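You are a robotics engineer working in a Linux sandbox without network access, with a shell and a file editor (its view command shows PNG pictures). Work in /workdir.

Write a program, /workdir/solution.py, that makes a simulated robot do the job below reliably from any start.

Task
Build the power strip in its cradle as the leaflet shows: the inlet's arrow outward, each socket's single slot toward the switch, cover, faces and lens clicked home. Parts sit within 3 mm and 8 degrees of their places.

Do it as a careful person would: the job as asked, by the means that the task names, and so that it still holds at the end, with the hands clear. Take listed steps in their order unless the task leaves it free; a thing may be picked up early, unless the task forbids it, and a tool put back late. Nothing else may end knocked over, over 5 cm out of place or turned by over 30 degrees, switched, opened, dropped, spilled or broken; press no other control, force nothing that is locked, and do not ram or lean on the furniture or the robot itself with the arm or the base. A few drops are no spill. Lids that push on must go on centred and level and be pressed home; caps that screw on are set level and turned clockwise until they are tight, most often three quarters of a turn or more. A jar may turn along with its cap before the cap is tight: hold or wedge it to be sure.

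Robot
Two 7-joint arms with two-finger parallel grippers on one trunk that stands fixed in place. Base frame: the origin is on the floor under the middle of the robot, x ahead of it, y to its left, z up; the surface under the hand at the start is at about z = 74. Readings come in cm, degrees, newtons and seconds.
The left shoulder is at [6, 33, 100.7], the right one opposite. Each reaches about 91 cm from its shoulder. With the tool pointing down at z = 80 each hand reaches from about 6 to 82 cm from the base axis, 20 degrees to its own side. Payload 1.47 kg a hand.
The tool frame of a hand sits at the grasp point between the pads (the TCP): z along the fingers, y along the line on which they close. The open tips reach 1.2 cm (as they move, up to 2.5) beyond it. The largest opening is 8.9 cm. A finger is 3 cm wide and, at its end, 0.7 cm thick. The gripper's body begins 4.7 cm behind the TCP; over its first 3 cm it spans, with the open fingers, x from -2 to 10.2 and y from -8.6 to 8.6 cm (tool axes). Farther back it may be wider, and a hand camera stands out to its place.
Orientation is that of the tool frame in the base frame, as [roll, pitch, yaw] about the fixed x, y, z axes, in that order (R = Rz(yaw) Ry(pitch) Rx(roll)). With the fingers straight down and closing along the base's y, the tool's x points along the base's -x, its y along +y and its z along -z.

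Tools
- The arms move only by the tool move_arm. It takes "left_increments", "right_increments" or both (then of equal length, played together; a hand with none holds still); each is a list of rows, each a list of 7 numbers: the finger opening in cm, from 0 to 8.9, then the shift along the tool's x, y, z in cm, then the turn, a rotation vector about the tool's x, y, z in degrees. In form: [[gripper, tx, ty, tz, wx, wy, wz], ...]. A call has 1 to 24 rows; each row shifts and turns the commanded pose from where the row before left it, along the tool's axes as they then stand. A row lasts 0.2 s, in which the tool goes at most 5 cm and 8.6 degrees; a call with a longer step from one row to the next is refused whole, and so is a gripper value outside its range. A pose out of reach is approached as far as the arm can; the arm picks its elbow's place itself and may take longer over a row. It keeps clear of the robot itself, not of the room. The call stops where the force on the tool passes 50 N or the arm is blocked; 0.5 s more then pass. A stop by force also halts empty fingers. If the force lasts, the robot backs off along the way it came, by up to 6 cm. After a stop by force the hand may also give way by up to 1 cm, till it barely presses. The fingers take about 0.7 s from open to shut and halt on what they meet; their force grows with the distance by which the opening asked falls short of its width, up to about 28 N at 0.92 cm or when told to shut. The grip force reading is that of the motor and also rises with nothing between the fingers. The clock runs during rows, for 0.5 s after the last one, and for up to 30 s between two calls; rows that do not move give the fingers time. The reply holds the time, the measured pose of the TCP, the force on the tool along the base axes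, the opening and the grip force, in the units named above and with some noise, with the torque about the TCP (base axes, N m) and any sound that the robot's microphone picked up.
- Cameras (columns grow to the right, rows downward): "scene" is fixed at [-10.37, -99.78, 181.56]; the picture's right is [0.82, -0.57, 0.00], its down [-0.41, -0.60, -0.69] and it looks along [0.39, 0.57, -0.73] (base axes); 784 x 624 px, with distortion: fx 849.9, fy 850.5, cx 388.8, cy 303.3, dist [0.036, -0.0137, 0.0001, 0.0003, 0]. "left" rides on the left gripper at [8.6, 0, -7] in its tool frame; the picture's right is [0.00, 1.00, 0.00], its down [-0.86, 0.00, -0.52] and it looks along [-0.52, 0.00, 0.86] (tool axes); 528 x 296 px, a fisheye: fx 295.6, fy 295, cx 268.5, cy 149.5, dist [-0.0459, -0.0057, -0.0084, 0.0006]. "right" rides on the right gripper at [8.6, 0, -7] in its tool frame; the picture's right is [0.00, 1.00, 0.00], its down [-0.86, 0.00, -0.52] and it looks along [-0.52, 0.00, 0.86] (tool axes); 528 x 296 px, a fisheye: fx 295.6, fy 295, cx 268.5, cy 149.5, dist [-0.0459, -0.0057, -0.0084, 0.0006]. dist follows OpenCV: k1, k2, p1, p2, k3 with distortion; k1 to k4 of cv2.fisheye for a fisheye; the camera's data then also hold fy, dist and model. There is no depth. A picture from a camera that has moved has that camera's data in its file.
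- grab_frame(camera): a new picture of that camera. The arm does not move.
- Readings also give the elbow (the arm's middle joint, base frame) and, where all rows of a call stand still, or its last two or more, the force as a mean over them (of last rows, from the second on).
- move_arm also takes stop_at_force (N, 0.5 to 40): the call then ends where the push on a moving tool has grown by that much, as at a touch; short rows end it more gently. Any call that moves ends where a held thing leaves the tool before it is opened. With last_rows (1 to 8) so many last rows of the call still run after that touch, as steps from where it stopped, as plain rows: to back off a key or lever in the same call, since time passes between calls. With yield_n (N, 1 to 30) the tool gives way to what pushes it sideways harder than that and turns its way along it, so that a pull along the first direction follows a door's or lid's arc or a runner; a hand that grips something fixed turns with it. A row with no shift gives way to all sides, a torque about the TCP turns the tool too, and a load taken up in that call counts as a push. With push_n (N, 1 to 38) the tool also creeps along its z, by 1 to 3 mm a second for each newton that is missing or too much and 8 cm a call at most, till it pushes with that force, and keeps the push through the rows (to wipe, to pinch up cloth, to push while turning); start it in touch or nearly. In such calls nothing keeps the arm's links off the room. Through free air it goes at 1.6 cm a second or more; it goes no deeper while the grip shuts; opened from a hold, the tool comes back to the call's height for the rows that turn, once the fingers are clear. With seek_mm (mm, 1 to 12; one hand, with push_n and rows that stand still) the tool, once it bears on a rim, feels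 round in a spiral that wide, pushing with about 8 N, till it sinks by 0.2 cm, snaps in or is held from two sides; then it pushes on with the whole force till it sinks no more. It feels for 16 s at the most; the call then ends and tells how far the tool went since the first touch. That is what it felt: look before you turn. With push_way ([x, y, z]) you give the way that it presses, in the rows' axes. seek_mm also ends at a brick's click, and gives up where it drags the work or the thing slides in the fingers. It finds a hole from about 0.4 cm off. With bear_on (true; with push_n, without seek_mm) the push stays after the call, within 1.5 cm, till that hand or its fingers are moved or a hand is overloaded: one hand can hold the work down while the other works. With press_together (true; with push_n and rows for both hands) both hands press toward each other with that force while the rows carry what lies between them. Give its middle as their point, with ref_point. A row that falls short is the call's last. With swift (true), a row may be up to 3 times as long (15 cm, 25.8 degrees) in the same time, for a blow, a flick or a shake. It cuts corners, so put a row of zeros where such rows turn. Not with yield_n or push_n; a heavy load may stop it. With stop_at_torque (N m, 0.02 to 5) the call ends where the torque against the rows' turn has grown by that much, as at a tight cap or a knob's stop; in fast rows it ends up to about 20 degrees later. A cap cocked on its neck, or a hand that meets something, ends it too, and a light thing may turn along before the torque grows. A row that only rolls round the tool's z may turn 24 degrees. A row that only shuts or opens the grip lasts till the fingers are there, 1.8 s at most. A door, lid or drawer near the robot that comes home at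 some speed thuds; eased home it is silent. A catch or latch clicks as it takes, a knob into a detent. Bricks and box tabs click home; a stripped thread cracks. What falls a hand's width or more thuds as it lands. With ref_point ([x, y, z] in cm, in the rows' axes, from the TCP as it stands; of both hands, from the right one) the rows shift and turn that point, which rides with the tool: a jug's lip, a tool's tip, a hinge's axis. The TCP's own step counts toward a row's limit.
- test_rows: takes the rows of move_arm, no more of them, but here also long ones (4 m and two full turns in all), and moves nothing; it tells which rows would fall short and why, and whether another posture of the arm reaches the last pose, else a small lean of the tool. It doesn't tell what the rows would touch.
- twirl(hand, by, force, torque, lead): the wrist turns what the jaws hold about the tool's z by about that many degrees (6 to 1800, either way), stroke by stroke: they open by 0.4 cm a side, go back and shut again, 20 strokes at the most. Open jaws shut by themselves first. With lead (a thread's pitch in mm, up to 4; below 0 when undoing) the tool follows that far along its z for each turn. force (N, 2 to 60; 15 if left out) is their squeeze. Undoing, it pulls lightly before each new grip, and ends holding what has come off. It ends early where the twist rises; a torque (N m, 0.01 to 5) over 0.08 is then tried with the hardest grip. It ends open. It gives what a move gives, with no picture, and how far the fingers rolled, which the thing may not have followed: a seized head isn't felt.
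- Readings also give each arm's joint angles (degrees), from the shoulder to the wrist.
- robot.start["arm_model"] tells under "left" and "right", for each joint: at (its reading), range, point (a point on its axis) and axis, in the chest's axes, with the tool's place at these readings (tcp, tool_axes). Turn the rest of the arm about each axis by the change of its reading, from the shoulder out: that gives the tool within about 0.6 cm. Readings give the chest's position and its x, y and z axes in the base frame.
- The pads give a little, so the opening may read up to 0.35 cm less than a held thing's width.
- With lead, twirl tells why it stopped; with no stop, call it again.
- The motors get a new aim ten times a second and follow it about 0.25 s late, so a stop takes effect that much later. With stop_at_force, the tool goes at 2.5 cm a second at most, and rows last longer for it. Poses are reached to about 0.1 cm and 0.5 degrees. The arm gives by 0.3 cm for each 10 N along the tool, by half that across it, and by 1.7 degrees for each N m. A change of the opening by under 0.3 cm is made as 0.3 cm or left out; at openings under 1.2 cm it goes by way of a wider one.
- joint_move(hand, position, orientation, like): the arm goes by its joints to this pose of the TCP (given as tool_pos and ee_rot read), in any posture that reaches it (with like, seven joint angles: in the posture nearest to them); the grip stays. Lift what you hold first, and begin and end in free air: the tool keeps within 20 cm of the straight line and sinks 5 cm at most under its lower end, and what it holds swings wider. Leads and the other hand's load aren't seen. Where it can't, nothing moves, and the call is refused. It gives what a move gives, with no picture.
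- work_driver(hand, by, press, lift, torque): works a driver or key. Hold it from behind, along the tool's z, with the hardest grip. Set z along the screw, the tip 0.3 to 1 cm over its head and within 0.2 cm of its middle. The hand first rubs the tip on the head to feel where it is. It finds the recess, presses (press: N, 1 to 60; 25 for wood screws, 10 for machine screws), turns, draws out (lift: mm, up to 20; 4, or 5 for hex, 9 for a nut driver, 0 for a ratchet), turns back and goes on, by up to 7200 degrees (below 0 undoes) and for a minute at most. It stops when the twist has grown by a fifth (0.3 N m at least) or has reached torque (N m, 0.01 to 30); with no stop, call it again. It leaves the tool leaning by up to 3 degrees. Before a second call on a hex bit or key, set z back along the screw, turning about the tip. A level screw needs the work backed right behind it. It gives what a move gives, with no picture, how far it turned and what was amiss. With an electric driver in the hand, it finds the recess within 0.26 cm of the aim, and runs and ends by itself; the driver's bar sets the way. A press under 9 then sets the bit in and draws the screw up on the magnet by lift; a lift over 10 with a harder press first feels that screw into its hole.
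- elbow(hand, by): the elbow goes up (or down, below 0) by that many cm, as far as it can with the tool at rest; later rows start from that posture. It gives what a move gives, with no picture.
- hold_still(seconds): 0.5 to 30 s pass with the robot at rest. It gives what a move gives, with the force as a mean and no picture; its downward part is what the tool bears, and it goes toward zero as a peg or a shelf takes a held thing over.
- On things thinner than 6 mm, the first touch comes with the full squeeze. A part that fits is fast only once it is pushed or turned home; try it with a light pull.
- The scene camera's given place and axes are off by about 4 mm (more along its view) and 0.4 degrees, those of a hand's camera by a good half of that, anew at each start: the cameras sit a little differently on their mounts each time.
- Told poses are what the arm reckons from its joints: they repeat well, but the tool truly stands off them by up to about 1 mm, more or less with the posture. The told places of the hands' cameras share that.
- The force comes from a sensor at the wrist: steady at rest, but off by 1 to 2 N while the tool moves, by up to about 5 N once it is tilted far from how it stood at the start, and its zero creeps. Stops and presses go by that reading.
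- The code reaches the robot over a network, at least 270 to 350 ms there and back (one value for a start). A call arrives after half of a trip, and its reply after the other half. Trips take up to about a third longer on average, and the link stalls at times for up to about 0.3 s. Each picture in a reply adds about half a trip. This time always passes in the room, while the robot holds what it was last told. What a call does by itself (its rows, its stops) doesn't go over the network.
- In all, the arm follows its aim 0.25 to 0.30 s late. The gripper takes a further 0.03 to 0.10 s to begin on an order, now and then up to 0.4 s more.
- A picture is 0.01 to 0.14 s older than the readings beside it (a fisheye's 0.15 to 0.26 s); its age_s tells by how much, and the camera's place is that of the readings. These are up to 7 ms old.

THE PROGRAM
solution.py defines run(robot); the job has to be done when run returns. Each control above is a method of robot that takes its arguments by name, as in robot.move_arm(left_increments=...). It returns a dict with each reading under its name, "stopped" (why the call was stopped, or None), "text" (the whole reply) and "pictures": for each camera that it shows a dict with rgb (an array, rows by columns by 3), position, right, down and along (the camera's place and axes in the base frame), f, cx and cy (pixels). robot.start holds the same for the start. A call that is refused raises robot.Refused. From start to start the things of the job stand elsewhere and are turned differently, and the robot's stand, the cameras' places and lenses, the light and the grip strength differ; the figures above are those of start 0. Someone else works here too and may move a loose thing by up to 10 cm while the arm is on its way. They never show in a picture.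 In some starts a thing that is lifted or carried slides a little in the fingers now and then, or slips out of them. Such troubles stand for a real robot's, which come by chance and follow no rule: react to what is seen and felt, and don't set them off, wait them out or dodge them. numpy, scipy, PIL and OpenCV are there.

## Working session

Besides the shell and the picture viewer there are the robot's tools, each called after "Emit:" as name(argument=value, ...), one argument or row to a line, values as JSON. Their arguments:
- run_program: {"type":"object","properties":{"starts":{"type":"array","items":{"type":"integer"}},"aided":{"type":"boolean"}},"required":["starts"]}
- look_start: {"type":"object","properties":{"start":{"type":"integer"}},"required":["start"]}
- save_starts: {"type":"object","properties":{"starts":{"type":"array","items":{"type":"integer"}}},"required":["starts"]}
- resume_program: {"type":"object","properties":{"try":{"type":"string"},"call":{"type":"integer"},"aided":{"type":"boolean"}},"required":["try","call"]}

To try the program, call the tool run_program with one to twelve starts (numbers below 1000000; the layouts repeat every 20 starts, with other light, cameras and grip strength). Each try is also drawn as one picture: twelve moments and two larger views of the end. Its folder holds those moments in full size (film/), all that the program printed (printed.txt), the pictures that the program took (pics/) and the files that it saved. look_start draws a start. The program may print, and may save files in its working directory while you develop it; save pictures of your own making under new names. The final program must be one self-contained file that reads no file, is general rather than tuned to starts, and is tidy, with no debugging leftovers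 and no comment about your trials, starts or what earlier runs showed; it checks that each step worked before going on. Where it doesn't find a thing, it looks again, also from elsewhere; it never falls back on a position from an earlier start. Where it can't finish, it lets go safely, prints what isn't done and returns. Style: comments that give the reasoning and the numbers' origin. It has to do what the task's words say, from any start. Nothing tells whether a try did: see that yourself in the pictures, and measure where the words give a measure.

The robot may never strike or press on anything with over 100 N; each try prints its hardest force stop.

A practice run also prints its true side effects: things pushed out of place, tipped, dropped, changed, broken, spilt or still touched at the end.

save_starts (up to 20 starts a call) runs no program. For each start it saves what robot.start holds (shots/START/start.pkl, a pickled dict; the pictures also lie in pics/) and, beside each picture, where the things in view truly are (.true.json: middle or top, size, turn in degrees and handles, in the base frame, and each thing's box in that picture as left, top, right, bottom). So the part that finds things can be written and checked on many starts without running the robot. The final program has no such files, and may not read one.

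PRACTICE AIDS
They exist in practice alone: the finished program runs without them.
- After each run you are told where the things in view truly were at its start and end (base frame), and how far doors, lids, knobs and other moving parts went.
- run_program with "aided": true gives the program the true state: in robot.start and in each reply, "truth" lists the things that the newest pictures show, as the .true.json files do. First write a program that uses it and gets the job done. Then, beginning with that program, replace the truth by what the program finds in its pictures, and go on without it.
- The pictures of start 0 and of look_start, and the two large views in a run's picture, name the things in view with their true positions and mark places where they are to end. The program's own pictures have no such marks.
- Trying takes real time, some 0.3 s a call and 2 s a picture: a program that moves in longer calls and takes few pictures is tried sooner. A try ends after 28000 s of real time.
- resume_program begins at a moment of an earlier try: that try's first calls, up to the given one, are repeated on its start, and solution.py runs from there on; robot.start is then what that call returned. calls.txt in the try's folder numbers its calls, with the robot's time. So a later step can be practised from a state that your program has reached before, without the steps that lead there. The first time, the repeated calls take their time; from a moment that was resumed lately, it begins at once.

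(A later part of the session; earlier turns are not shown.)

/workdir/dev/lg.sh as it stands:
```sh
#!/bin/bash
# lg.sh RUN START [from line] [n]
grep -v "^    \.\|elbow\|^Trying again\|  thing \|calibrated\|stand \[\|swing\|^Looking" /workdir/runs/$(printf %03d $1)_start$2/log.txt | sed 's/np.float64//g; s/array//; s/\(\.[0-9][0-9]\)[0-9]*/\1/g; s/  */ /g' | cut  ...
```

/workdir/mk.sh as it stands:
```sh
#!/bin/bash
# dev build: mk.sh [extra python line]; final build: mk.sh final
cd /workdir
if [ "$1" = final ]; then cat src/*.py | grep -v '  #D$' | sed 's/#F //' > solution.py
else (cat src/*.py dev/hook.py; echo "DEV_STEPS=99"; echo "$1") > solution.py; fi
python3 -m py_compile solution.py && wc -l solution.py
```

Emit:
run_program(
  starts=[22,24,25,27,30,31,32,35,37,39,48,51],
  aided=true,
)

```text
start 22: the program ran to its end; ended at 1097 s after 448 calls; force stops 0; side effects: none; picture: runs/047_start22/film.png
truly, at the start (base frame, cm): lower shell middle [39.1, -7.8, 74.9], turned -98.0 degrees; contact rail middle [58.1, -39.6, 75.2], turned 0.0 degrees; contact rail middle [58.1, -43.4, 75.2], turned 0.0 degrees; mains inlet middle [55.2, 16.8, 75.5], turned 118.0 degrees; rocker switch middle [31.2, -9.0, 76.2], turned 176.0 degrees; sleeved resistor middle [60.3, 26.5, 74.5], turned -128.0 degrees; contact block middle [44.7, 28.0, 75.0], turned 40.0 degrees; safety shutter middle [31.4, 5.0, 74.6], turned 110.0 degrees; contact block middle [65.9, 13.9, 75.0], turned 44.0 degrees; safety shutter middle [76.9, 14.9, 74.6], turned 32.0 degrees; contact block middle [40.7, 15.2, 75.0], turned 75.0 degrees; safety shutter middle [53.4, 25.0, 74.6], turned -41.0 degrees; contact block middle [46.6, 18.0, 75.0], turned 171.0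 degrees; safety shutter middle [79.7, 22.9, 74.6], turned -152.0 degrees; strip cover middle [63.8, -10.9, 75.5], turned -96.0 degrees; socket face middle [33.8, -36.5, 74.7], turned 110.0 degrees
truly, at the end (base frame, cm): lower shell middle [51.8, -13.5, 75.7], turned -90.0 degrees; contact rail middle [53.7, -18.5, 75.9], turned 90.0 degrees; contact rail middle [49.9, -18.4, 75.9], turned -90.0 degrees; mains inlet middle [51.8, 0.7, 76.6], turned -90.0 degrees; rocker switch middle [51.9, -3.3, 77.3], turned -90.0 degrees; sleeved resistor middle [51.8, -6.7, 76.4], turned -90.0 degrees; contact block middle [51.8, -16.1, 76.1], turned 90.0 degrees; safety shutter middle [51.9, -26.5, 77.5], turned -90.0 degrees; contact block middle [51.8, -10.9, 76.1], turned 90.0 degrees; safety shutter middle [51.8, -16.1, 77.5], turned -90.0 degrees; contact block middle [51.9, -26.4, 76.1], turned 90.0 degrees; safety shutter middle [51.8, -21.3, 77.5], turned -90.0 degrees; contact block middle [51.8, -21.3, 76.1], turned 90.0 degrees; safety shutter middle [51.8, -10.9, 77.5], turned 90.0 degrees; strip cover middle [51.8, -13.5, 77.5], turned -90.0 degrees; socket face middle [33.8, -36.5, 74.7], turned 110.0 degrees
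real 1664 cpu 231 steps 15 []

start 24: the program ran to its end; ended at 1867 s after 601 calls; force stops 0; side effects: none; picture: runs/047_start24/film.png
truly, at the start (base frame, cm): lower shell middle [33.7, -12.0, 74.9], turned -88.0 degrees; contact rail middle [44.7, -50.5, 75.2], turned -10.0 degrees; contact rail middle [44.1, -54.3, 75.2], turned -10.0 degrees; mains inlet middle [32.0, 23.1, 75.5], turned 177.0 degrees; rocker switch middle [50.9, 23.2, 76.2], turned 38.0 degrees; sleeved resistor middle [41.9, 38.3, 74.5], turned 53.0 degrees; contact block middle [63.0, 26.0, 75.0], turned 22.0 degrees; safety shutter middle [36.9, 20.2, 74.6], turned 49.0 degrees; contact block middle [55.8, 12.1, 75.0], turned 19.0 degrees; safety shutter middle [56.7, 31.5, 74.6], turned -103.0 degrees; contact block middle [31.6, 29.9, 75.0], turned -39.0 degrees; safety shutter middle [69.7, 30.5, 74.6], turned 101.0 degrees; contact block middle [34.7, 13.1, 75.0], turned 91.0 degrees; safety shutter middle [41.7, 19.6, 74.6], turned 77.0 degrees; strip cover middle [60.3, -15.2, 75.5], turned 86.0 degrees; socket face middle [57.0, -60.4, 74.7], turned 15.0 degrees
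truly, at the end (base frame, cm): lower shell middle [46.8, -13.5, 75.7], turned -90.0 degrees; contact rail middle [45.0, -18.4, 75.9], turned 90.0 degrees; contact rail middle [48.8, -18.4, 75.9], turned 90.0 degrees; mains inlet middle [46.9, 0.8, 76.6], turned -90.0 degrees; rocker switch middle [46.9, -3.3, 77.3], turned 90.0 degrees; sleeved resistor middle [46.8, -6.7, 76.4], turned 90.0 degrees; contact block middle [46.8, -10.8, 76.1], turned 90.0 degrees; safety shutter middle [46.9, -26.5, 77.5], turned 90.0 degrees; contact block middle [46.9, -21.3, 76.1], turned 90.0 degrees; safety shutter middle [46.9, -16.1, 77.5], turned -90.0 degrees; contact block middle [46.8, -16.1, 76.1], turned -90.0 degrees; safety shutter middle [46.8, -10.8, 77.5], turned 90.0 degrees; contact block middle [46.9, -26.5, 76.1], turned 90.0 degrees; safety shutter middle [46.9, -21.3, 77.5], turned 91.0 degrees; strip cover middle [48.0, -13.6, 79.2], turned -117.0 degrees; socket face middle [57.0, -60.4, 74.7], turned 15.0 degrees
real 2751 cpu 574 steps 14 []

start 25: the program ran to its end; ended at 1847 s after 650 calls; force stops 0; side effects: none; picture: runs/047_start25/film.png
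truly, at the start (base frame, cm): lower shell middle [29.8, -7.1, 74.9], turned -92.0 degrees; contact rail middle [42.9, -41.6, 75.2], turned -12.0 degrees; contact rail middle [42.1, -45.3, 75.2], turned -12.0 degrees; mains inlet middle [55.7, 46.2, 75.5], turned 153.0 degrees; rocker switch middle [35.7, 43.0, 76.2], turned -104.0 degrees; sleeved resistor middle [46.9, 26.0, 74.5], turned -167.0 degrees; contact block middle [23.1, 4.5, 75.0], turned 110.0 degrees; safety shutter middle [35.4, 21.5, 74.6], turned 95.0 degrees; contact block middle [38.4, 26.4, 75.0], turned -4.0 degrees; safety shutter middle [41.4, 20.3, 74.6], turned -33.0 degrees; contact block middle [52.1, 28.6, 75.0], turned -11.0 degrees; safety shutter middle [28.3, 27.6, 74.6], turned 120.0 degrees; contact block middle [29.8, 33.9, 75.0], turned -109.0 degrees; safety shutter middle [47.9, 34.7, 74.6], turned 169.0 degrees; strip cover middle [56.1, -4.3, 75.5], turned 103.0 degrees; socket face middle [30.6, -54.2, 74.7], turned -179.0 degrees
truly, at the end (base frame, cm): lower shell middle [41.8, -3.4, 75.7], turned -90.0 degrees; contact rail middle [40.0, -8.4, 75.9], turned 90.0 degrees; contact rail middle [43.8, -8.5, 75.9], turned -90.0 degrees; mains inlet middle [41.8, 10.8, 76.6], turned -90.0 degrees; rocker switch middle [41.9, 6.7, 77.3], turned -90.0 degrees; sleeved resistor middle [41.8, 3.4, 76.4], turned -90.0 degrees; contact block middle [41.8, -0.8, 76.1], turned -90.0 degrees; safety shutter middle [41.8, -11.3, 77.5], turned 90.0 degrees; contact block middle [41.8, -11.3, 76.1], turned 90.0 degrees; safety shutter middle [41.9, -6.1, 77.5], turned -90.0 degrees; contact block middle [41.9, -6.1, 76.1], turned -90.0 degrees; safety shutter middle [41.8, -0.9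, 77.5], turned -90.0 degrees; contact block middle [41.8, -16.5, 76.1], turned -90.0 degrees; safety shutter middle [41.9, -16.5, 77.5], turned 90.0 degrees; strip cover middle [44.1, -4.2, 78.9], turned -112.0 degrees; socket face middle [30.6, -54.2, 74.7], turned -179.0 degrees
real 2642 cpu 478 steps 14 []

start 27: the program ran to its end; ended at 2019 s after 728 calls; force stops 0; side effects: none; picture: runs/047_start27/film.png
truly, at the start (base frame, cm): lower shell middle [30.6, -9.9, 74.9], turned -89.0 degrees; contact rail middle [44.2, -43.2, 75.2], turned 1.0 degrees; contact rail middle [44.3, -47.0, 75.2], turned 1.0 degrees; mains inlet middle [28.9, 9.8, 75.5], turned 64.0 degrees; rocker switch middle [26.4, 39.5, 76.2], turned -175.0 degrees; sleeved resistor middle [55.9, 25.4, 74.5], turned 159.0 degrees; contact block middle [40.3, 43.0, 75.0], turned 160.0 degrees; safety shutter middle [38.7, 35.9, 74.6], turned -118.0 degrees; contact block middle [56.1, 38.7, 75.0], turned -140.0 degrees; safety shutter middle [69.9, 24.2, 74.6], turned -28.0 degrees; contact block middle [50.1, 22.5, 75.0], turned -78.0 degrees; safety shutter middle [52.9, 10.5, 74.6], turned 163.0 degrees; contact block middle [62.3, 13.5, 75.0], turned -169.0 degrees; safety shutter middle [53.3, 17.6, 74.6], turned 125.0 degrees; strip cover middle [50.8, -11.0, 75.5], turned 94.0 degrees; socket face middle [35.4, -55.2, 74.7], turned -8.0 degrees
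truly, at the end (base frame, cm): lower shell middle [41.8, -3.4, 75.7], turned -90.0 degrees; contact rail middle [43.8, -8.4, 75.9], turned -90.0 degrees; contact rail middle [39.9, -8.5, 75.9], turned -90.0 degrees; mains inlet middle [41.9, 10.8, 76.6], turned -90.0 degrees; rocker switch middle [41.9, 6.7, 77.3], turned 90.0 degrees; sleeved resistor middle [41.9, 3.3, 76.4], turned 90.0 degrees; contact block middle [41.8, -6.0, 76.1], turned -90.0 degrees; safety shutter middle [41.8, -0.9, 77.5], turned -90.0 degrees; contact block middle [41.8, -16.5, 76.1], turned -90.0 degrees; safety shutter middle [41.9, -16.5, 77.5], turned -90.0 degrees; contact block middle [41.8, -0.8, 76.1], turned -91.0 degrees; safety shutter middle [41.9, -11.2, 77.5], turned 90.0 degrees; contact block middle [41.8, -11.2, 76.1], turned -90.0 degrees; safety shutter middle [41.8, -6.0, 77.5], turned 90.0 degrees; strip cover middle [44.5, -5.1, 78.9], turned -111.0 degrees; socket face middle [35.4, -55.2, 74.7], turned -8.0 degrees
real 2697 cpu 490 steps 14 []

start 30: the program ran to its end; ended at 1520 s after 595 calls; force stops 0; side effects: none; picture: runs/047_start30/film.png
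truly, at the start (base frame, cm): lower shell middle [41.6, -4.6, 74.9], turned 95.0 degrees; contact rail middle [47.9, -43.4, 75.2], turned -28.0 degrees; contact rail middle [46.1, -46.8, 75.2], turned -28.0 degrees; mains inlet middle [41.6, 18.9, 75.5], turned 32.0 degrees; rocker switch middle [74.2, 28.8, 76.2], turned -110.0 degrees; sleeved resistor middle [77.4, 19.7, 74.5], turned -67.0 degrees; contact block middle [52.9, 42.0, 75.0], turned 92.0 degrees; safety shutter middle [61.9, 29.2, 74.6], turned 20.0 degrees; contact block middle [67.3, 41.6, 75.0], turned 150.0 degrees; safety shutter middle [68.8, 20.1, 74.6], turned -79.0 degrees; contact block middle [45.5, 26.9, 75.0], turned 174.0 degrees; safety shutter middle [56.6, 27.4, 74.6], turned 148.0 degrees; contact block middle [52.3, 21.1, 75.0], turned -45.0 degrees; safety shutter middle [70.1, 6.0, 74.6], turned -166.0 degrees; strip cover middle [62.4, 1.9, 75.5], turned -93.0 degrees; socket face middle [33.0, -13.9, 74.7], turned -109.0 degrees
truly, at the end (base frame, cm): lower shell middle [51.8, -3.4, 75.7], turned -90.0 degrees; contact rail middle [50.0, -8.4, 75.9], turned 90.0 degrees; contact rail middle [53.8, -8.4, 75.9], turned 90.0 degrees; mains inlet middle [51.9, 10.8, 76.6], turned -90.0 degrees; rocker switch middle [51.9, 6.8, 77.3], turned -90.0 degrees; sleeved resistor middle [51.8, 3.4, 76.4], turned -91.0 degrees; contact block middle [51.9, -0.8, 76.1], turned 90.0 degrees; safety shutter middle [51.9, -11.3, 77.5], turned 90.0 degrees; contact block middle [51.9, -11.2, 76.1], turned 90.0 degrees; safety shutter middle [51.9, -6.1, 77.5], turned -90.0 degrees; contact block middle [51.8, -16.4, 76.1], turned -90.0 degrees; safety shutter middle [51.9, -16.4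, 77.5], turned 90.0 degrees; contact block middle [51.9, -6.0, 76.1], turned -90.0 degrees; safety shutter middle [51.9, -0.8, 77.5], turned -90.0 degrees; strip cover middle [51.8, -3.4, 77.5], turned -90.0 degrees; socket face middle [33.0, -13.9, 74.7], turned -109.0 degrees
real 2218 cpu 348 steps 15 []

start 31: the program ran to its end; ended at 1652 s after 607 calls; force stops 0; side effects: none; picture: runs/047_start31/film.png
truly, at the start (base frame, cm): lower shell middle [37.0, -0.3, 74.9], turned 84.0 degrees; contact rail middle [56.2, -41.0, 75.2], turned 2.0 degrees; contact rail middle [56.3, -44.8, 75.2], turned 2.0 degrees; mains inlet middle [47.6, 40.0, 75.5], turned 18.0 degrees; rocker switch middle [42.6, 44.8, 76.2], turned 55.0 degrees; sleeved resistor middle [70.9, 7.9, 74.5], turned -65.0 degrees; contact block middle [38.5, 35.6, 75.0], turned 54.0 degrees; safety shutter middle [45.5, 28.7, 74.6], turned -173.0 degrees; contact block middle [62.9, 27.8, 75.0], turned 31.0 degrees; safety shutter middle [81.1, 20.5, 74.6], turned 90.0 degrees; contact block middle [53.8, 33.7, 75.0], turned 92.0 degrees; safety shutter middle [59.1, 36.4, 74.6], turned -30.0 degrees; contact block middle [47.0, 18.5, 75.0], turned 67.0 degrees; safety shutter middle [54.8, 23.6, 74.6], turned 92.0 degrees; strip cover middle [63.5, -4.5, 75.5], turned -91.0 degrees; socket face middle [54.3, -31.0, 74.7], turned 3.0 degrees
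truly, at the end (base frame, cm): lower shell middle [51.8, -3.4, 75.7], turned -90.0 degrees; contact rail middle [53.8, -8.4, 75.9], turned -90.0 degrees; contact rail middle [50.0, -8.4, 75.9], turned -90.0 degrees; mains inlet middle [51.8, 10.8, 76.6], turned -90.0 degrees; rocker switch middle [51.9, 6.8, 77.3], turned 90.0 degrees; sleeved resistor middle [51.8, 3.5, 76.4], turned 90.0 degrees; contact block middle [51.8, -11.2, 76.1], turned 90.0 degrees; safety shutter middle [51.8, -16.4, 77.5], turned 90.0 degrees; contact block middle [51.8, -16.4, 76.1], turned 90.0 degrees; safety shutter middle [51.8, -0.8, 77.5], turned 90.0 degrees; contact block middle [51.8, -6.0, 76.1], turned 90.0 degrees; safety shutter middle [51.9, -11.2, 77.5], turned -90.0 degrees; contact block middle [51.8, -0.8, 76.1], turned 90.0 degrees; safety shutter middle [51.9, -6.0, 77.5], turned 90.0 degrees; strip cover middle [51.8, -3.4, 77.5], turned -90.0 degrees; socket face middle [54.3, -31.0, 74.7], turned 3.0 degrees
real 2405 cpu 390 steps 15 []

start 32: the program ran to its end; ended at 1950 s after 703 calls; force stops 0; side effects: none; picture: runs/047_start32/film.png
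truly, at the start (base frame, cm): lower shell middle [38.0, -1.9, 74.9], turned -99.0 degrees; contact rail middle [62.5, -41.3, 75.2], turned -23.0 degrees; contact rail middle [61.1, -44.8, 75.2], turned -23.0 degrees; mains inlet middle [66.8, 15.6, 75.5], turned 26.0 degrees; rocker switch middle [57.2, 22.5, 76.2], turned -131.0 degrees; sleeved resistor middle [36.9, 24.0, 74.5], turned -23.0 degrees; contact block middle [69.3, 28.4, 75.0], turned -179.0 degrees; safety shutter middle [41.2, 17.7, 74.6], turned -149.0 degrees; contact block middle [45.0, 23.5, 75.0], turned 117.0 degrees; safety shutter middle [59.5, 28.2, 74.6], turned 149.0 degrees; contact block middle [52.5, 50.8, 75.0], turned 85.0 degrees; safety shutter middle [39.0, 32.7, 74.6], turned 115.0 degrees; contact block middle [56.5, 36.8, 75.0], turned -50.0 degrees; safety shutter middle [56.6, 44.1, 74.6], turned 38.0 degrees; strip cover middle [66.1, -7.3, 75.5], turned -74.0 degrees; socket face middle [34.4, -23.1, 74.7], turned -9.0 degrees
truly, at the end (base frame, cm): lower shell middle [51.8, -3.4, 75.7], turned -90.0 degrees; contact rail middle [49.9, -8.4, 75.9], turned 90.0 degrees; contact rail middle [53.7, -8.4, 75.9], turned -90.0 degrees; mains inlet middle [51.9, 10.8, 76.6], turned -90.0 degrees; rocker switch middle [51.9, 6.7, 77.3], turned -90.0 degrees; sleeved resistor middle [51.8, 3.3, 76.4], turned -90.0 degrees; contact block middle [51.8, -16.4, 76.1], turned -90.0 degrees; safety shutter middle [51.8, -16.5, 77.5], turned -90.0 degrees; contact block middle [51.8, -6.1, 76.1], turned 90.0 degrees; safety shutter middle [51.8, -11.2, 77.5], turned 90.0 degrees; contact block middle [51.8, -11.3, 76.1], turned 90.0 degrees; safety shutter middle [51.8, -0.8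, 77.5], turned 90.0 degrees; contact block middle [51.8, -0.8, 76.1], turned -90.0 degrees; safety shutter middle [51.9, -6.1, 77.5], turned 90.0 degrees; strip cover middle [51.8, -3.4, 77.5], turned -90.0 degrees; socket face middle [34.4, -23.1, 74.7], turned -9.0 degrees
real 2658 cpu 494 steps 15 []

start 35: the program ran to its end; ended at 2096 s after 763 calls; force stops 0; side effects: none; picture: runs/047_start35/film.png
truly, at the start (base frame, cm): lower shell middle [27.8, -3.8, 74.9], turned 70.0 degrees; contact rail middle [40.2, -41.8, 75.2], turned 1.0 degrees; contact rail middle [40.3, -45.6, 75.2], turned 1.0 degrees; mains inlet middle [31.6, 19.6, 75.5], turned 53.0 degrees; rocker switch middle [42.4, 35.2, 76.2], turned -101.0 degrees; sleeved resistor middle [50.6, 20.4, 74.5], turned -154.0 degrees; contact block middle [26.5, 36.4, 75.0], turned -72.0 degrees; safety shutter middle [48.1, 7.6, 74.6], turned 15.0 degrees; contact block middle [54.9, 34.3, 75.0], turned -148.0 degrees; safety shutter middle [55.6, 22.9, 74.6], turned 155.0 degrees; contact block middle [34.8, 33.1, 75.0], turned 166.0 degrees; safety shutter middle [67.5, 25.6, 74.6], turned -153.0 degrees; contact block middle [42.9, 23.8, 75.0], turned -146.0 degrees; safety shutter middle [32.9, 37.1, 74.6], turned 84.0 degrees; strip cover middle [57.6, -1.6, 75.5], turned -105.0 degrees; socket face middle [41.4, -52.5, 74.7], turned -96.0 degrees
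truly, at the end (base frame, cm): lower shell middle [41.8, -3.5, 75.7], turned -90.0 degrees; contact rail middle [43.8, -8.5, 75.9], turned 90.0 degrees; contact rail middle [40.0, -8.5, 76.0], turned -90.0 degrees; mains inlet middle [41.9, 10.8, 76.6], turned -90.0 degrees; rocker switch middle [41.9, 6.7, 77.3], turned -90.0 degrees; sleeved resistor middle [41.8, 3.3, 76.4], turned -90.0 degrees; contact block middle [41.9, -0.9, 76.1], turned -90.0 degrees; safety shutter middle [41.9, -0.9, 77.5], turned 90.0 degrees; contact block middle [41.8, -11.2, 76.1], turned -90.0 degrees; safety shutter middle [41.9, -11.2, 77.5], turned 89.0 degrees; contact block middle [41.8, -6.1, 76.1], turned 90.0 degrees; safety shutter middle [41.9, -6.1, 77.5], turned -90.0 degrees; contact block middle [41.9, -16.5, 76.1], turned -90.0 degrees; safety shutter middle [41.9, -16.5, 77.5], turned 90.0 degrees; strip cover middle [36.3, -4.6, 76.6], turned -93.0 degrees; socket face middle [41.4, -52.5, 74.7], turned -96.0 degrees
real 2755 cpu 494 steps 14 []

start 37: the program ran to its end; ended at 1115 s after 461 calls; force stops 1, the hardest at 50 N; side effects: none; picture: runs/047_start37/film.png
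truly, at the start (base frame, cm): lower shell middle [33.5, -15.1, 74.9], turned 100.0 degrees; contact rail middle [54.6, -55.6, 75.2], turned 35.0 degrees; contact rail middle [56.8, -58.7, 75.2], turned 35.0 degrees; mains inlet middle [47.0, 18.2, 75.5], turned 140.0 degrees; rocker switch middle [40.2, 26.1, 76.2], turned -43.0 degrees; sleeved resistor middle [61.3, 16.8, 74.5], turned -177.0 degrees; contact block middle [60.3, 23.5, 75.0], turned 148.0 degrees; safety shutter middle [51.5, 16.6, 74.6], turned 16.0 degrees; contact block middle [70.6, 26.2, 75.0], turned -65.0 degrees; safety shutter middle [53.1, 21.2, 74.6], turned -153.0 degrees; contact block middle [30.4, 9.6, 75.0], turned 98.0 degrees; safety shutter middle [72.4, 18.4, 74.6], turned -174.0 degrees; contact block middle [73.4, 1.1, 75.0], turned 40.0 degrees; safety shutter middle [39.6, 13.4, 74.6], turned -30.0 degrees; strip cover middle [59.6, -14.4, 75.5], turned -84.0 degrees; socket face middle [32.8, -37.9, 74.7], turned -153.0 degrees
truly, at the end (base frame, cm): lower shell middle [46.8, -13.5, 75.7], turned -90.0 degrees; contact rail middle [48.7, -18.5, 75.9], turned -90.0 degrees; contact rail middle [45.0, -18.5, 75.9], turned -90.0 degrees; mains inlet middle [46.9, 0.7, 76.6], turned -90.0 degrees; rocker switch middle [46.9, -3.2, 77.3], turned 90.0 degrees; sleeved resistor middle [46.8, -6.6, 76.4], turned -90.0 degrees; contact block middle [46.8, -16.0, 76.1], turned 90.0 degrees; safety shutter middle [46.8, -21.3, 77.5], turned -90.0 degrees; contact block middle [46.8, -21.3, 76.1], turned -90.0 degrees; safety shutter middle [46.9, -16.0, 77.5], turned -90.0 degrees; contact block middle [46.9, -26.5, 76.1], turned 90.0 degrees; safety shutter middle [46.9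, -10.9, 77.5], turned 90.0 degrees; contact block middle [46.9, -10.9, 76.1], turned 90.0 degrees; safety shutter middle [46.9, -26.5, 77.5], turned 90.0 degrees; strip cover middle [46.8, -13.5, 77.5], turned -90.0 degrees; socket face middle [32.8, -37.9, 74.7], turned -153.0 degrees
real 1509 cpu 229 steps 15 []

start 39: the program ran to its end; ended at 565 s after 212 calls; force stops 0; side effects: none; picture: runs/047_start39/film.png
truly, at the start (base frame, cm): lower shell middle [37.2, -20.2, 74.9], turned 100.0 degrees; contact rail middle [55.7, -53.4, 75.2], turned -6.0 degrees; contact rail middle [55.3, -57.1, 75.2], turned -6.0 degrees; mains inlet middle [43.3, 9.2, 75.5], turned 154.0 degrees; rocker switch middle [42.7, 22.0, 76.2], turned 127.0 degrees; sleeved resistor middle [67.5, 6.8, 74.5], turned 148.0 degrees; contact block middle [84.0, 17.0, 75.0], turned -178.0 degrees; safety shutter middle [40.1, -0.7, 74.6], turned 135.0 degrees; contact block middle [39.9, 37.4, 75.0], turned -27.0 degrees; safety shutter middle [72.8, -5.5, 74.6], turned 3.0 degrees; contact block middle [71.5, 1.5, 75.0], turned 175.0 degrees; safety shutter middle [54.9, 27.6, 74.6], turned 129.0 degrees; contact block middle [63.2, 18.2, 75.0], turned -96.0 degrees; safety shutter middle [73.5, 15.2, 74.6], turned -140.0 degrees; strip cover middle [62.8, -12.9, 75.5], turned -91.0 degrees; socket face middle [56.5, -36.6, 74.7], turned 1.0 degrees
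truly, at the end (base frame, cm): lower shell middle [34.9, 10.1, 74.9], turned -92.0 degrees; contact rail middle [32.9, 5.1, 75.1], turned 88.0 degrees; contact rail middle [35.9, 3.9, 75.3], turned 78.0 degrees; mains inlet middle [43.3, 9.2, 75.5], turned 154.0 degrees; rocker switch middle [42.7, 22.0, 76.2], turned 127.0 degrees; sleeved resistor middle [67.5, 6.8, 74.5], turned 148.0 degrees; contact block middle [84.0, 17.0, 75.0], turned -178.0 degrees; safety shutter middle [40.1, -0.7, 74.6], turned 135.0 degrees; contact block middle [39.9, 37.4, 75.0], turned -27.0 degrees; safety shutter middle [72.8, -5.5, 74.6], turned 3.0 degrees; contact block middle [71.5, 1.5, 75.0], turned 175.0 degrees; safety shutter middle [54.9, 27.6, 74.6], turned 129.0 degrees; contact block middle [63.2, 18.2, 75.0], turned -96.0 degrees; safety shutter middle [73.5, 15.2, 74.6], turned -140.0 degrees; strip cover middle [62.8, -12.9, 75.5], turned -91.0 degrees; socket face middle [56.5, -36.6, 74.7], turned 1.0 degrees
real 1101 cpu 170 steps 2 []

start 48: the program ran to its end; ended at 1734 s after 550 calls; force stops 0; side effects: none; picture: runs/047_start48/film.png
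truly, at the start (base frame, cm): lower shell middle [29.0, -9.6, 74.9], turned -92.0 degrees; contact rail middle [35.2, -46.6, 75.2], turned -1.0 degrees; contact rail middle [35.2, -50.4, 75.2], turned -1.0 degrees; mains inlet middle [65.5, 9.1, 75.5], turned -160.0 degrees; rocker switch middle [35.3, -10.3, 76.2], turned 77.0 degrees; sleeved resistor middle [25.3, 9.4, 74.5], turned -120.0 degrees; contact block middle [53.4, 41.6, 75.0], turned -7.0 degrees; safety shutter middle [50.6, 16.9, 74.6], turned -174.0 degrees; contact block middle [65.6, 26.3, 75.0], turned 0.0 degrees; safety shutter middle [57.7, 17.1, 74.6], turned 96.0 degrees; contact block middle [56.6, 29.7, 75.0], turned -125.0 degrees; safety shutter middle [36.0, 27.9, 74.6], turned 31.0 degrees; contact block middle [71.1, 15.1, 75.0], turned -38.0 degrees; safety shutter middle [52.3, 7.7, 74.6], turned 39.0 degrees; strip cover middle [54.0, -11.9, 75.5], turned -93.0 degrees; socket face middle [33.4, -34.2, 74.7], turned -133.0 degrees
truly, at the end (base frame, cm): lower shell middle [30.2, -9.1, 74.9], turned -92.0 degrees; contact rail middle [35.2, -46.6, 75.2], turned -1.0 degrees; contact rail middle [35.2, -50.4, 75.2], turned -1.0 degrees; mains inlet middle [65.5, 9.1, 75.5], turned -160.0 degrees; rocker switch middle [37.6, -10.9, 76.1], turned 86.0 degrees; sleeved resistor middle [25.4, 9.4, 74.5], turned -120.0 degrees; contact block middle [53.4, 41.6, 75.0], turned -7.0 degrees; safety shutter middle [50.6, 16.9, 74.6], turned -174.0 degrees; contact block middle [65.6, 26.3, 75.0], turned 0.0 degrees; safety shutter middle [57.7, 17.1, 74.6], turned 96.0 degrees; contact block middle [56.6, 29.7, 75.0], turned -125.0 degrees; safety shutter middle [36.0, 27.9,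 74.6], turned 31.0 degrees; contact block middle [71.1, 15.1, 75.0], turned -38.0 degrees; safety shutter middle [48.6, 13.4, 74.6], turned 42.0 degrees; strip cover middle [28.4, 23.9, 76.0], turned -93.0 degrees; socket face middle [33.4, -34.2, 74.7], turned -133.0 degrees
real 2646 cpu 628 steps 0 []

start 51: the program ran to its end; ended at 1633 s after 658 calls; force stops 0; side effects: none; picture: runs/047_start51/film.png
truly, at the start (base frame, cm): lower shell middle [37.0, -0.3, 74.9], turned 84.0 degrees; contact rail middle [56.2, -41.0, 75.2], turned 2.0 degrees; contact rail middle [56.3, -44.8, 75.2], turned 2.0 degrees; mains inlet middle [47.6, 40.0, 75.5], turned 18.0 degrees; rocker switch middle [42.6, 44.9, 76.2], turned 55.0 degrees; sleeved resistor middle [70.9, 7.9, 74.5], turned -65.0 degrees; contact block middle [38.5, 35.6, 75.0], turned 54.0 degrees; safety shutter middle [45.5, 28.8, 74.6], turned -173.0 degrees; contact block middle [62.9, 27.8, 75.0], turned 31.0 degrees; safety shutter middle [81.1, 20.5, 74.6], turned 90.0 degrees; contact block middle [53.8, 33.7, 75.0], turned 92.0 degrees; safety shutter middle [59.1, 36.4, 74.6], turned -30.0 degrees; contact block middle [47.0, 18.5, 75.0], turned 67.0 degrees; safety shutter middle [54.8, 23.6, 74.6], turned 92.0 degrees; strip cover middle [63.5, -4.5, 75.5], turned -91.0 degrees; socket face middle [54.3, -31.0, 74.7], turned 3.0 degrees
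truly, at the end (base frame, cm): lower shell middle [51.8, -3.4, 75.7], turned -90.0 degrees; contact rail middle [53.7, -8.4, 75.9], turned -90.0 degrees; contact rail middle [50.0, -8.4, 75.9], turned 90.0 degrees; mains inlet middle [51.8, 10.8, 76.6], turned -90.0 degrees; rocker switch middle [51.9, 6.8, 77.3], turned 90.0 degrees; sleeved resistor middle [51.8, 3.4, 76.4], turned 90.0 degrees; contact block middle [51.8, -11.2, 76.1], turned 90.0 degrees; safety shutter middle [51.9, -16.4, 77.5], turned 90.0 degrees; contact block middle [51.8, -16.4, 76.1], turned 90.0 degrees; safety shutter middle [51.8, -0.8, 77.5], turned 90.0 degrees; contact block middle [51.8, -6.0, 76.1], turned 90.0 degrees; safety shutter middle [51.8, -11.2, 77.5], turned -90.0 degrees; contact block middle [51.8, -0.8, 76.1], turned 90.0 degrees; safety shutter middle [51.9, -6.0, 77.5], turned 90.0 degrees; strip cover middle [51.8, -3.4, 77.5], turned -90.0 degrees; socket face middle [54.3, -31.0, 74.7], turned 3.0 degrees
real 2189 cpu 330 steps 15 []
```

```bash
cd /workdir && ./mk.sh final
```

```text
2329 solution.py
```

```bash
cd /workdir; for s in 24 25 27 35; do echo "== $s"; dev/lg.sh 47 $s 1 9000 | sed -n '/DROPPED cover/,$p' | cut -c1-125 | head -9; done; echo == 39;  dev/lg.sh 47 39 1 9000 | sed -n '/DROPPED rail/,$p' | cut -c1-125 | head -16; echo == 48;  dev/lg.sh 47 48 1 9000 | sed -n '/DROPPED shell/,$p' | grep -v "close\|bottom\|held\|] set down" | cut -c1-125 | head -22
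```

```text
== 24
[400] DROPPED cover 3 [ 46.89 -13.33 81.04]
[400] TROUBLE the cover slipped out of the fingers over its seat
[403] strip [-0.01 -0.01 -0.12] 0.56
[403] after cover [-5.34 -0.65 0.58 -0.21 -0.2 0.04] 5.43 0.36
[403] TROUBLE the cover is not home 
[431] stray (([ 49.11, -11.5 , 78.71]), (160.53), (496.04), [(0.42)])
[451] gone socket face [ 39.44 -30.78 74.76] ((-13.21), (-0.54), (0.70), (1.0), (0.82))
[476] stray (([ 48.02, -13.61, 79.16]), (20.71), (1192.61), [(0.73)])
[476] TROUBLE no hand can get at the cover 
== 25
[464] DROPPED cover 2 [41.88 -3.49 81.07]
[464] TROUBLE the cover slipped out of the fingers over its seat
[467] strip [-0.01 0.01 -0.07] 0.57
[467] after cover [-8.53 -0.56 0.25 -0.14 0.53 -0.14] 8.56 0.37
[467] TROUBLE the cover is not home 
[492] stray (([44.07, -4.22, 78.84]), (26.01), (1465.70), [(0.75)])
[492] TROUBLE no hand can get at the cover 
[520] stray (([44.06, -4.22, 78.84]), (25.44), (1502.80), [(0.77)])
[520] TROUBLE no hand can get at the cover 
== 27
[547] DROPPED cover 3 [41.79 -3.29 81.07]
[547] TROUBLE the cover slipped out of the fingers over its seat
[550] strip [-0.04 0. -0.21] 0.53
[550] after cover [-3.31 -0.55 0.38 -0.27 -0.11 0.2 ] 3.4 0.4
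[550] TROUBLE the cover is not home 
[576] stray (([44.47, -5.09, 79.02]), (25.18), (1295.08), [(0.70)])
[576] TROUBLE no hand can get at the cover 
[601] stray (([44.48, -5.09, 79.02]), (25.98), (1237.00), [(0.68)])
[601] TROUBLE no hand can get at the cover 
== 35
[595] DROPPED cover 1 [41.86 -3.4 80.92]
[595] TROUBLE the cover slipped out of the fingers over its seat
[598] strip [-0.03 -0.02 0.01] 0.64
[598] after cover [ 4.82 -0.04 0.08 0.17 -0.13 -0.06] 4.82 0.41
[598] TROUBLE the cover is not home 
[623] stray (([36.38, -4.73, 76.66]), (22.18), (1472.77), [(0.77)])
[623] TROUBLE no hand can get at the cover 
[643] stray (([36.36, -4.74, 76.57]), (21.93), (1599.84), [(0.80)])
[643] TROUBLE no hand can get at the cover 
== 39
[132] DROPPED rail 0 [ 53.62 -18.5 81.17]
[132] TROUBLE the rail slipped out of the fingers over its seat
[135] strip [-0.02 -0.02 0.06] 0.69
[135] after rail [ 0.01 -0.07 0.22 0.3 0.09 0.22] 0.26 0.44
[138] press_top -0.55 False
[139] TROUBLE the rail is not home 
[161] stray (([ 52.88, -19.55, 76.06]), (89.75), (813.00), [(0.78)])
[161] PLAN toppled rail set down right [ 52.88 -19.55 76.06] yaw 78.48 lean -0.0 1.7 3.5 [36. 4. 74.07]
[164] close toppled rail [ 52.89 -19.53 76.06] 78.37 0.81
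[166] bottom [0.01 0.07 0. ] 0.04 0.77
[168] held 1.73 [-0.04 -0.02 -0.46 0.2 -0.36 0.59]
[171] set down toppled rail 1.0 [ 0.3 -0.3 -2.2]
[174] PLAN toppled rail hand over right [36. 4. 74.27] yaw 78.48 lean -0.0 1.7 3.5 [40. -5.36 90.07]
[177] close toppled rail [35.96 4.1 74.27] 78.05 0.64
[178] TROUBLE the fingers met something beside the toppled rail 
[179] PLAN toppled rail hand over right [35.96 4.1 74.27] yaw 78.05 lean -0.0 1.7 3.5 [40. -5.36 90.07]
== 48
[81] DROPPED shell 1 [41.86 -8.29 81.06]
[81] TROUBLE the shell slipped out of the fingers over its seat
[84] strip [0.01 0.01 0.07] 0.86
[84] after shell [-8.97 0.14 0.06 -0.03 -0.18 0.08] 8.99 0.04
[84] TROUBLE the shell is not home 
[89] gone switch [ 35.29 -10.36 76.24] ((-8.85), (-1.46), (0.47), (1.0), (0.71))
[112] stray (([ 53.91, -11.8 , 76.29]), (179.81), (566.33), [(0.77)])
[112] PLAN cover set down right [ 54.14 -11.74 75.59] yaw -92.6 lean -0.0 5.6 7.4 [28. 24. 74.04]
[123] PLAN shutter set down right [52.3 7.64 74.67] yaw 125.25 lean -0.0 1.4 3.2 [44. 16. 74.04]
[129] TROUBLE the shutter is not between the fingers 
[130] PLAN shutter set down right [52.29 7.75 74.67] yaw 129.83 lean -0.0 1.4 3.2 [44. 16. 74.04]
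[133] gone shutter [52.29 7.75 74.67] ((-3.77), (-1.0), (1.0), (1.0), (1.0))
[133] TROUBLE no hand can get at the shell 
[158] stray (([ 65.05, -14.16, 78.89]), (70.65), (269.65), [(0.38)])
[194] stray (([ 81.45, -54.29, 78.5 ]), (125.94), (-0.3), [(0.0)])
[212] stray (([ 64.06, -19.59, 78.3 ]), (80.82), (164.78), [(0.51)])
[212] TROUBLE no hand can get at the shell 
[228] stray (([ 66.84, -15.09, 76.95]), (86.22), (102.98), [(0.38)])
[269] stray (([79.36, -0.8 , 77.8 ]), (137.71), (36.43), [(0.36)])
[286] stray (([ 60.36, -20.53, 79.9 ]), (63.06), (268.20), [(0.54)])
[286] TROUBLE no hand can get at the shell 
[305] stray (([ 65.12, -16.14, 78.96]), (82.16), (320.43), [(0.40)])
```

```bash
cd /workdir; ls; wc -l solution.py src/*; cmp solution.py final_v3.py && echo same; ls runs | tail -14; cat mk.sh; cat res.sh
```

```text
__pycache__
dev
final_v1.py
final_v2.py
final_v3.py
mk.sh
pics
res.sh
runs
shots
solution.py
src
start0
  2329 solution.py
    70 src/a_base.py
   297 src/b_vision.py
   228 src/c_parts.py
   435 src/d_find.py
   204 src/e_arm.py
   192 src/f_bench.py
   265 src/g_hands.py
   239 src/h_plan.py
   442 src/i_job.py
  4701 total
same
046_start63
046_start64
047_start22
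047_start24
047_start25
047_start27
047_start30
047_start31
047_start32
047_start35
047_start37
047_start39
047_start48
047_start51
#!/bin/bash
# dev build: mk.sh [extra python line]; final build: mk.sh final
cd /workdir
if [ "$1" = final ]; then cat src/*.py | grep -v '  #D$' | sed 's/#F //' > solution.py
else (cat src/*.py dev/hook.py; echo "DEV_STEPS=99"; echo "$1") > solution.py; fi
python3 -m py_compile solution.py && wc -l solution.py
#!/bin/bash
# res.sh 'RUN:START:CALL ...' [extra line]: dev build that goes on from the runs' last saved states before these calls
cd /workdir; ./mk.sh "$2"
python3 - $1 >> solution.py <<'P'
import sys,glob,base64,zlib
R=[]
for a in sys.argv[1:]:
    r,s,c=map(int,a.split(':')); d=glob.glob('/workdir/runs/%03d_start%d'%(r,s))[0]
    f=max(f for f in glob.glob(d+'/state*.pkl') if int(f[-8:-4])<=c)
    t=[float(l.split()[1]) for l in open(d+'/calls.txt') if l.split()[0]==str(c)][0]
    R.append((t,c,base64.b64encode(zlib.compress(open(f,'rb').read())).decode(),int(f[-8:-4])!=c))
print('RESUME=%r'%R)
P
```

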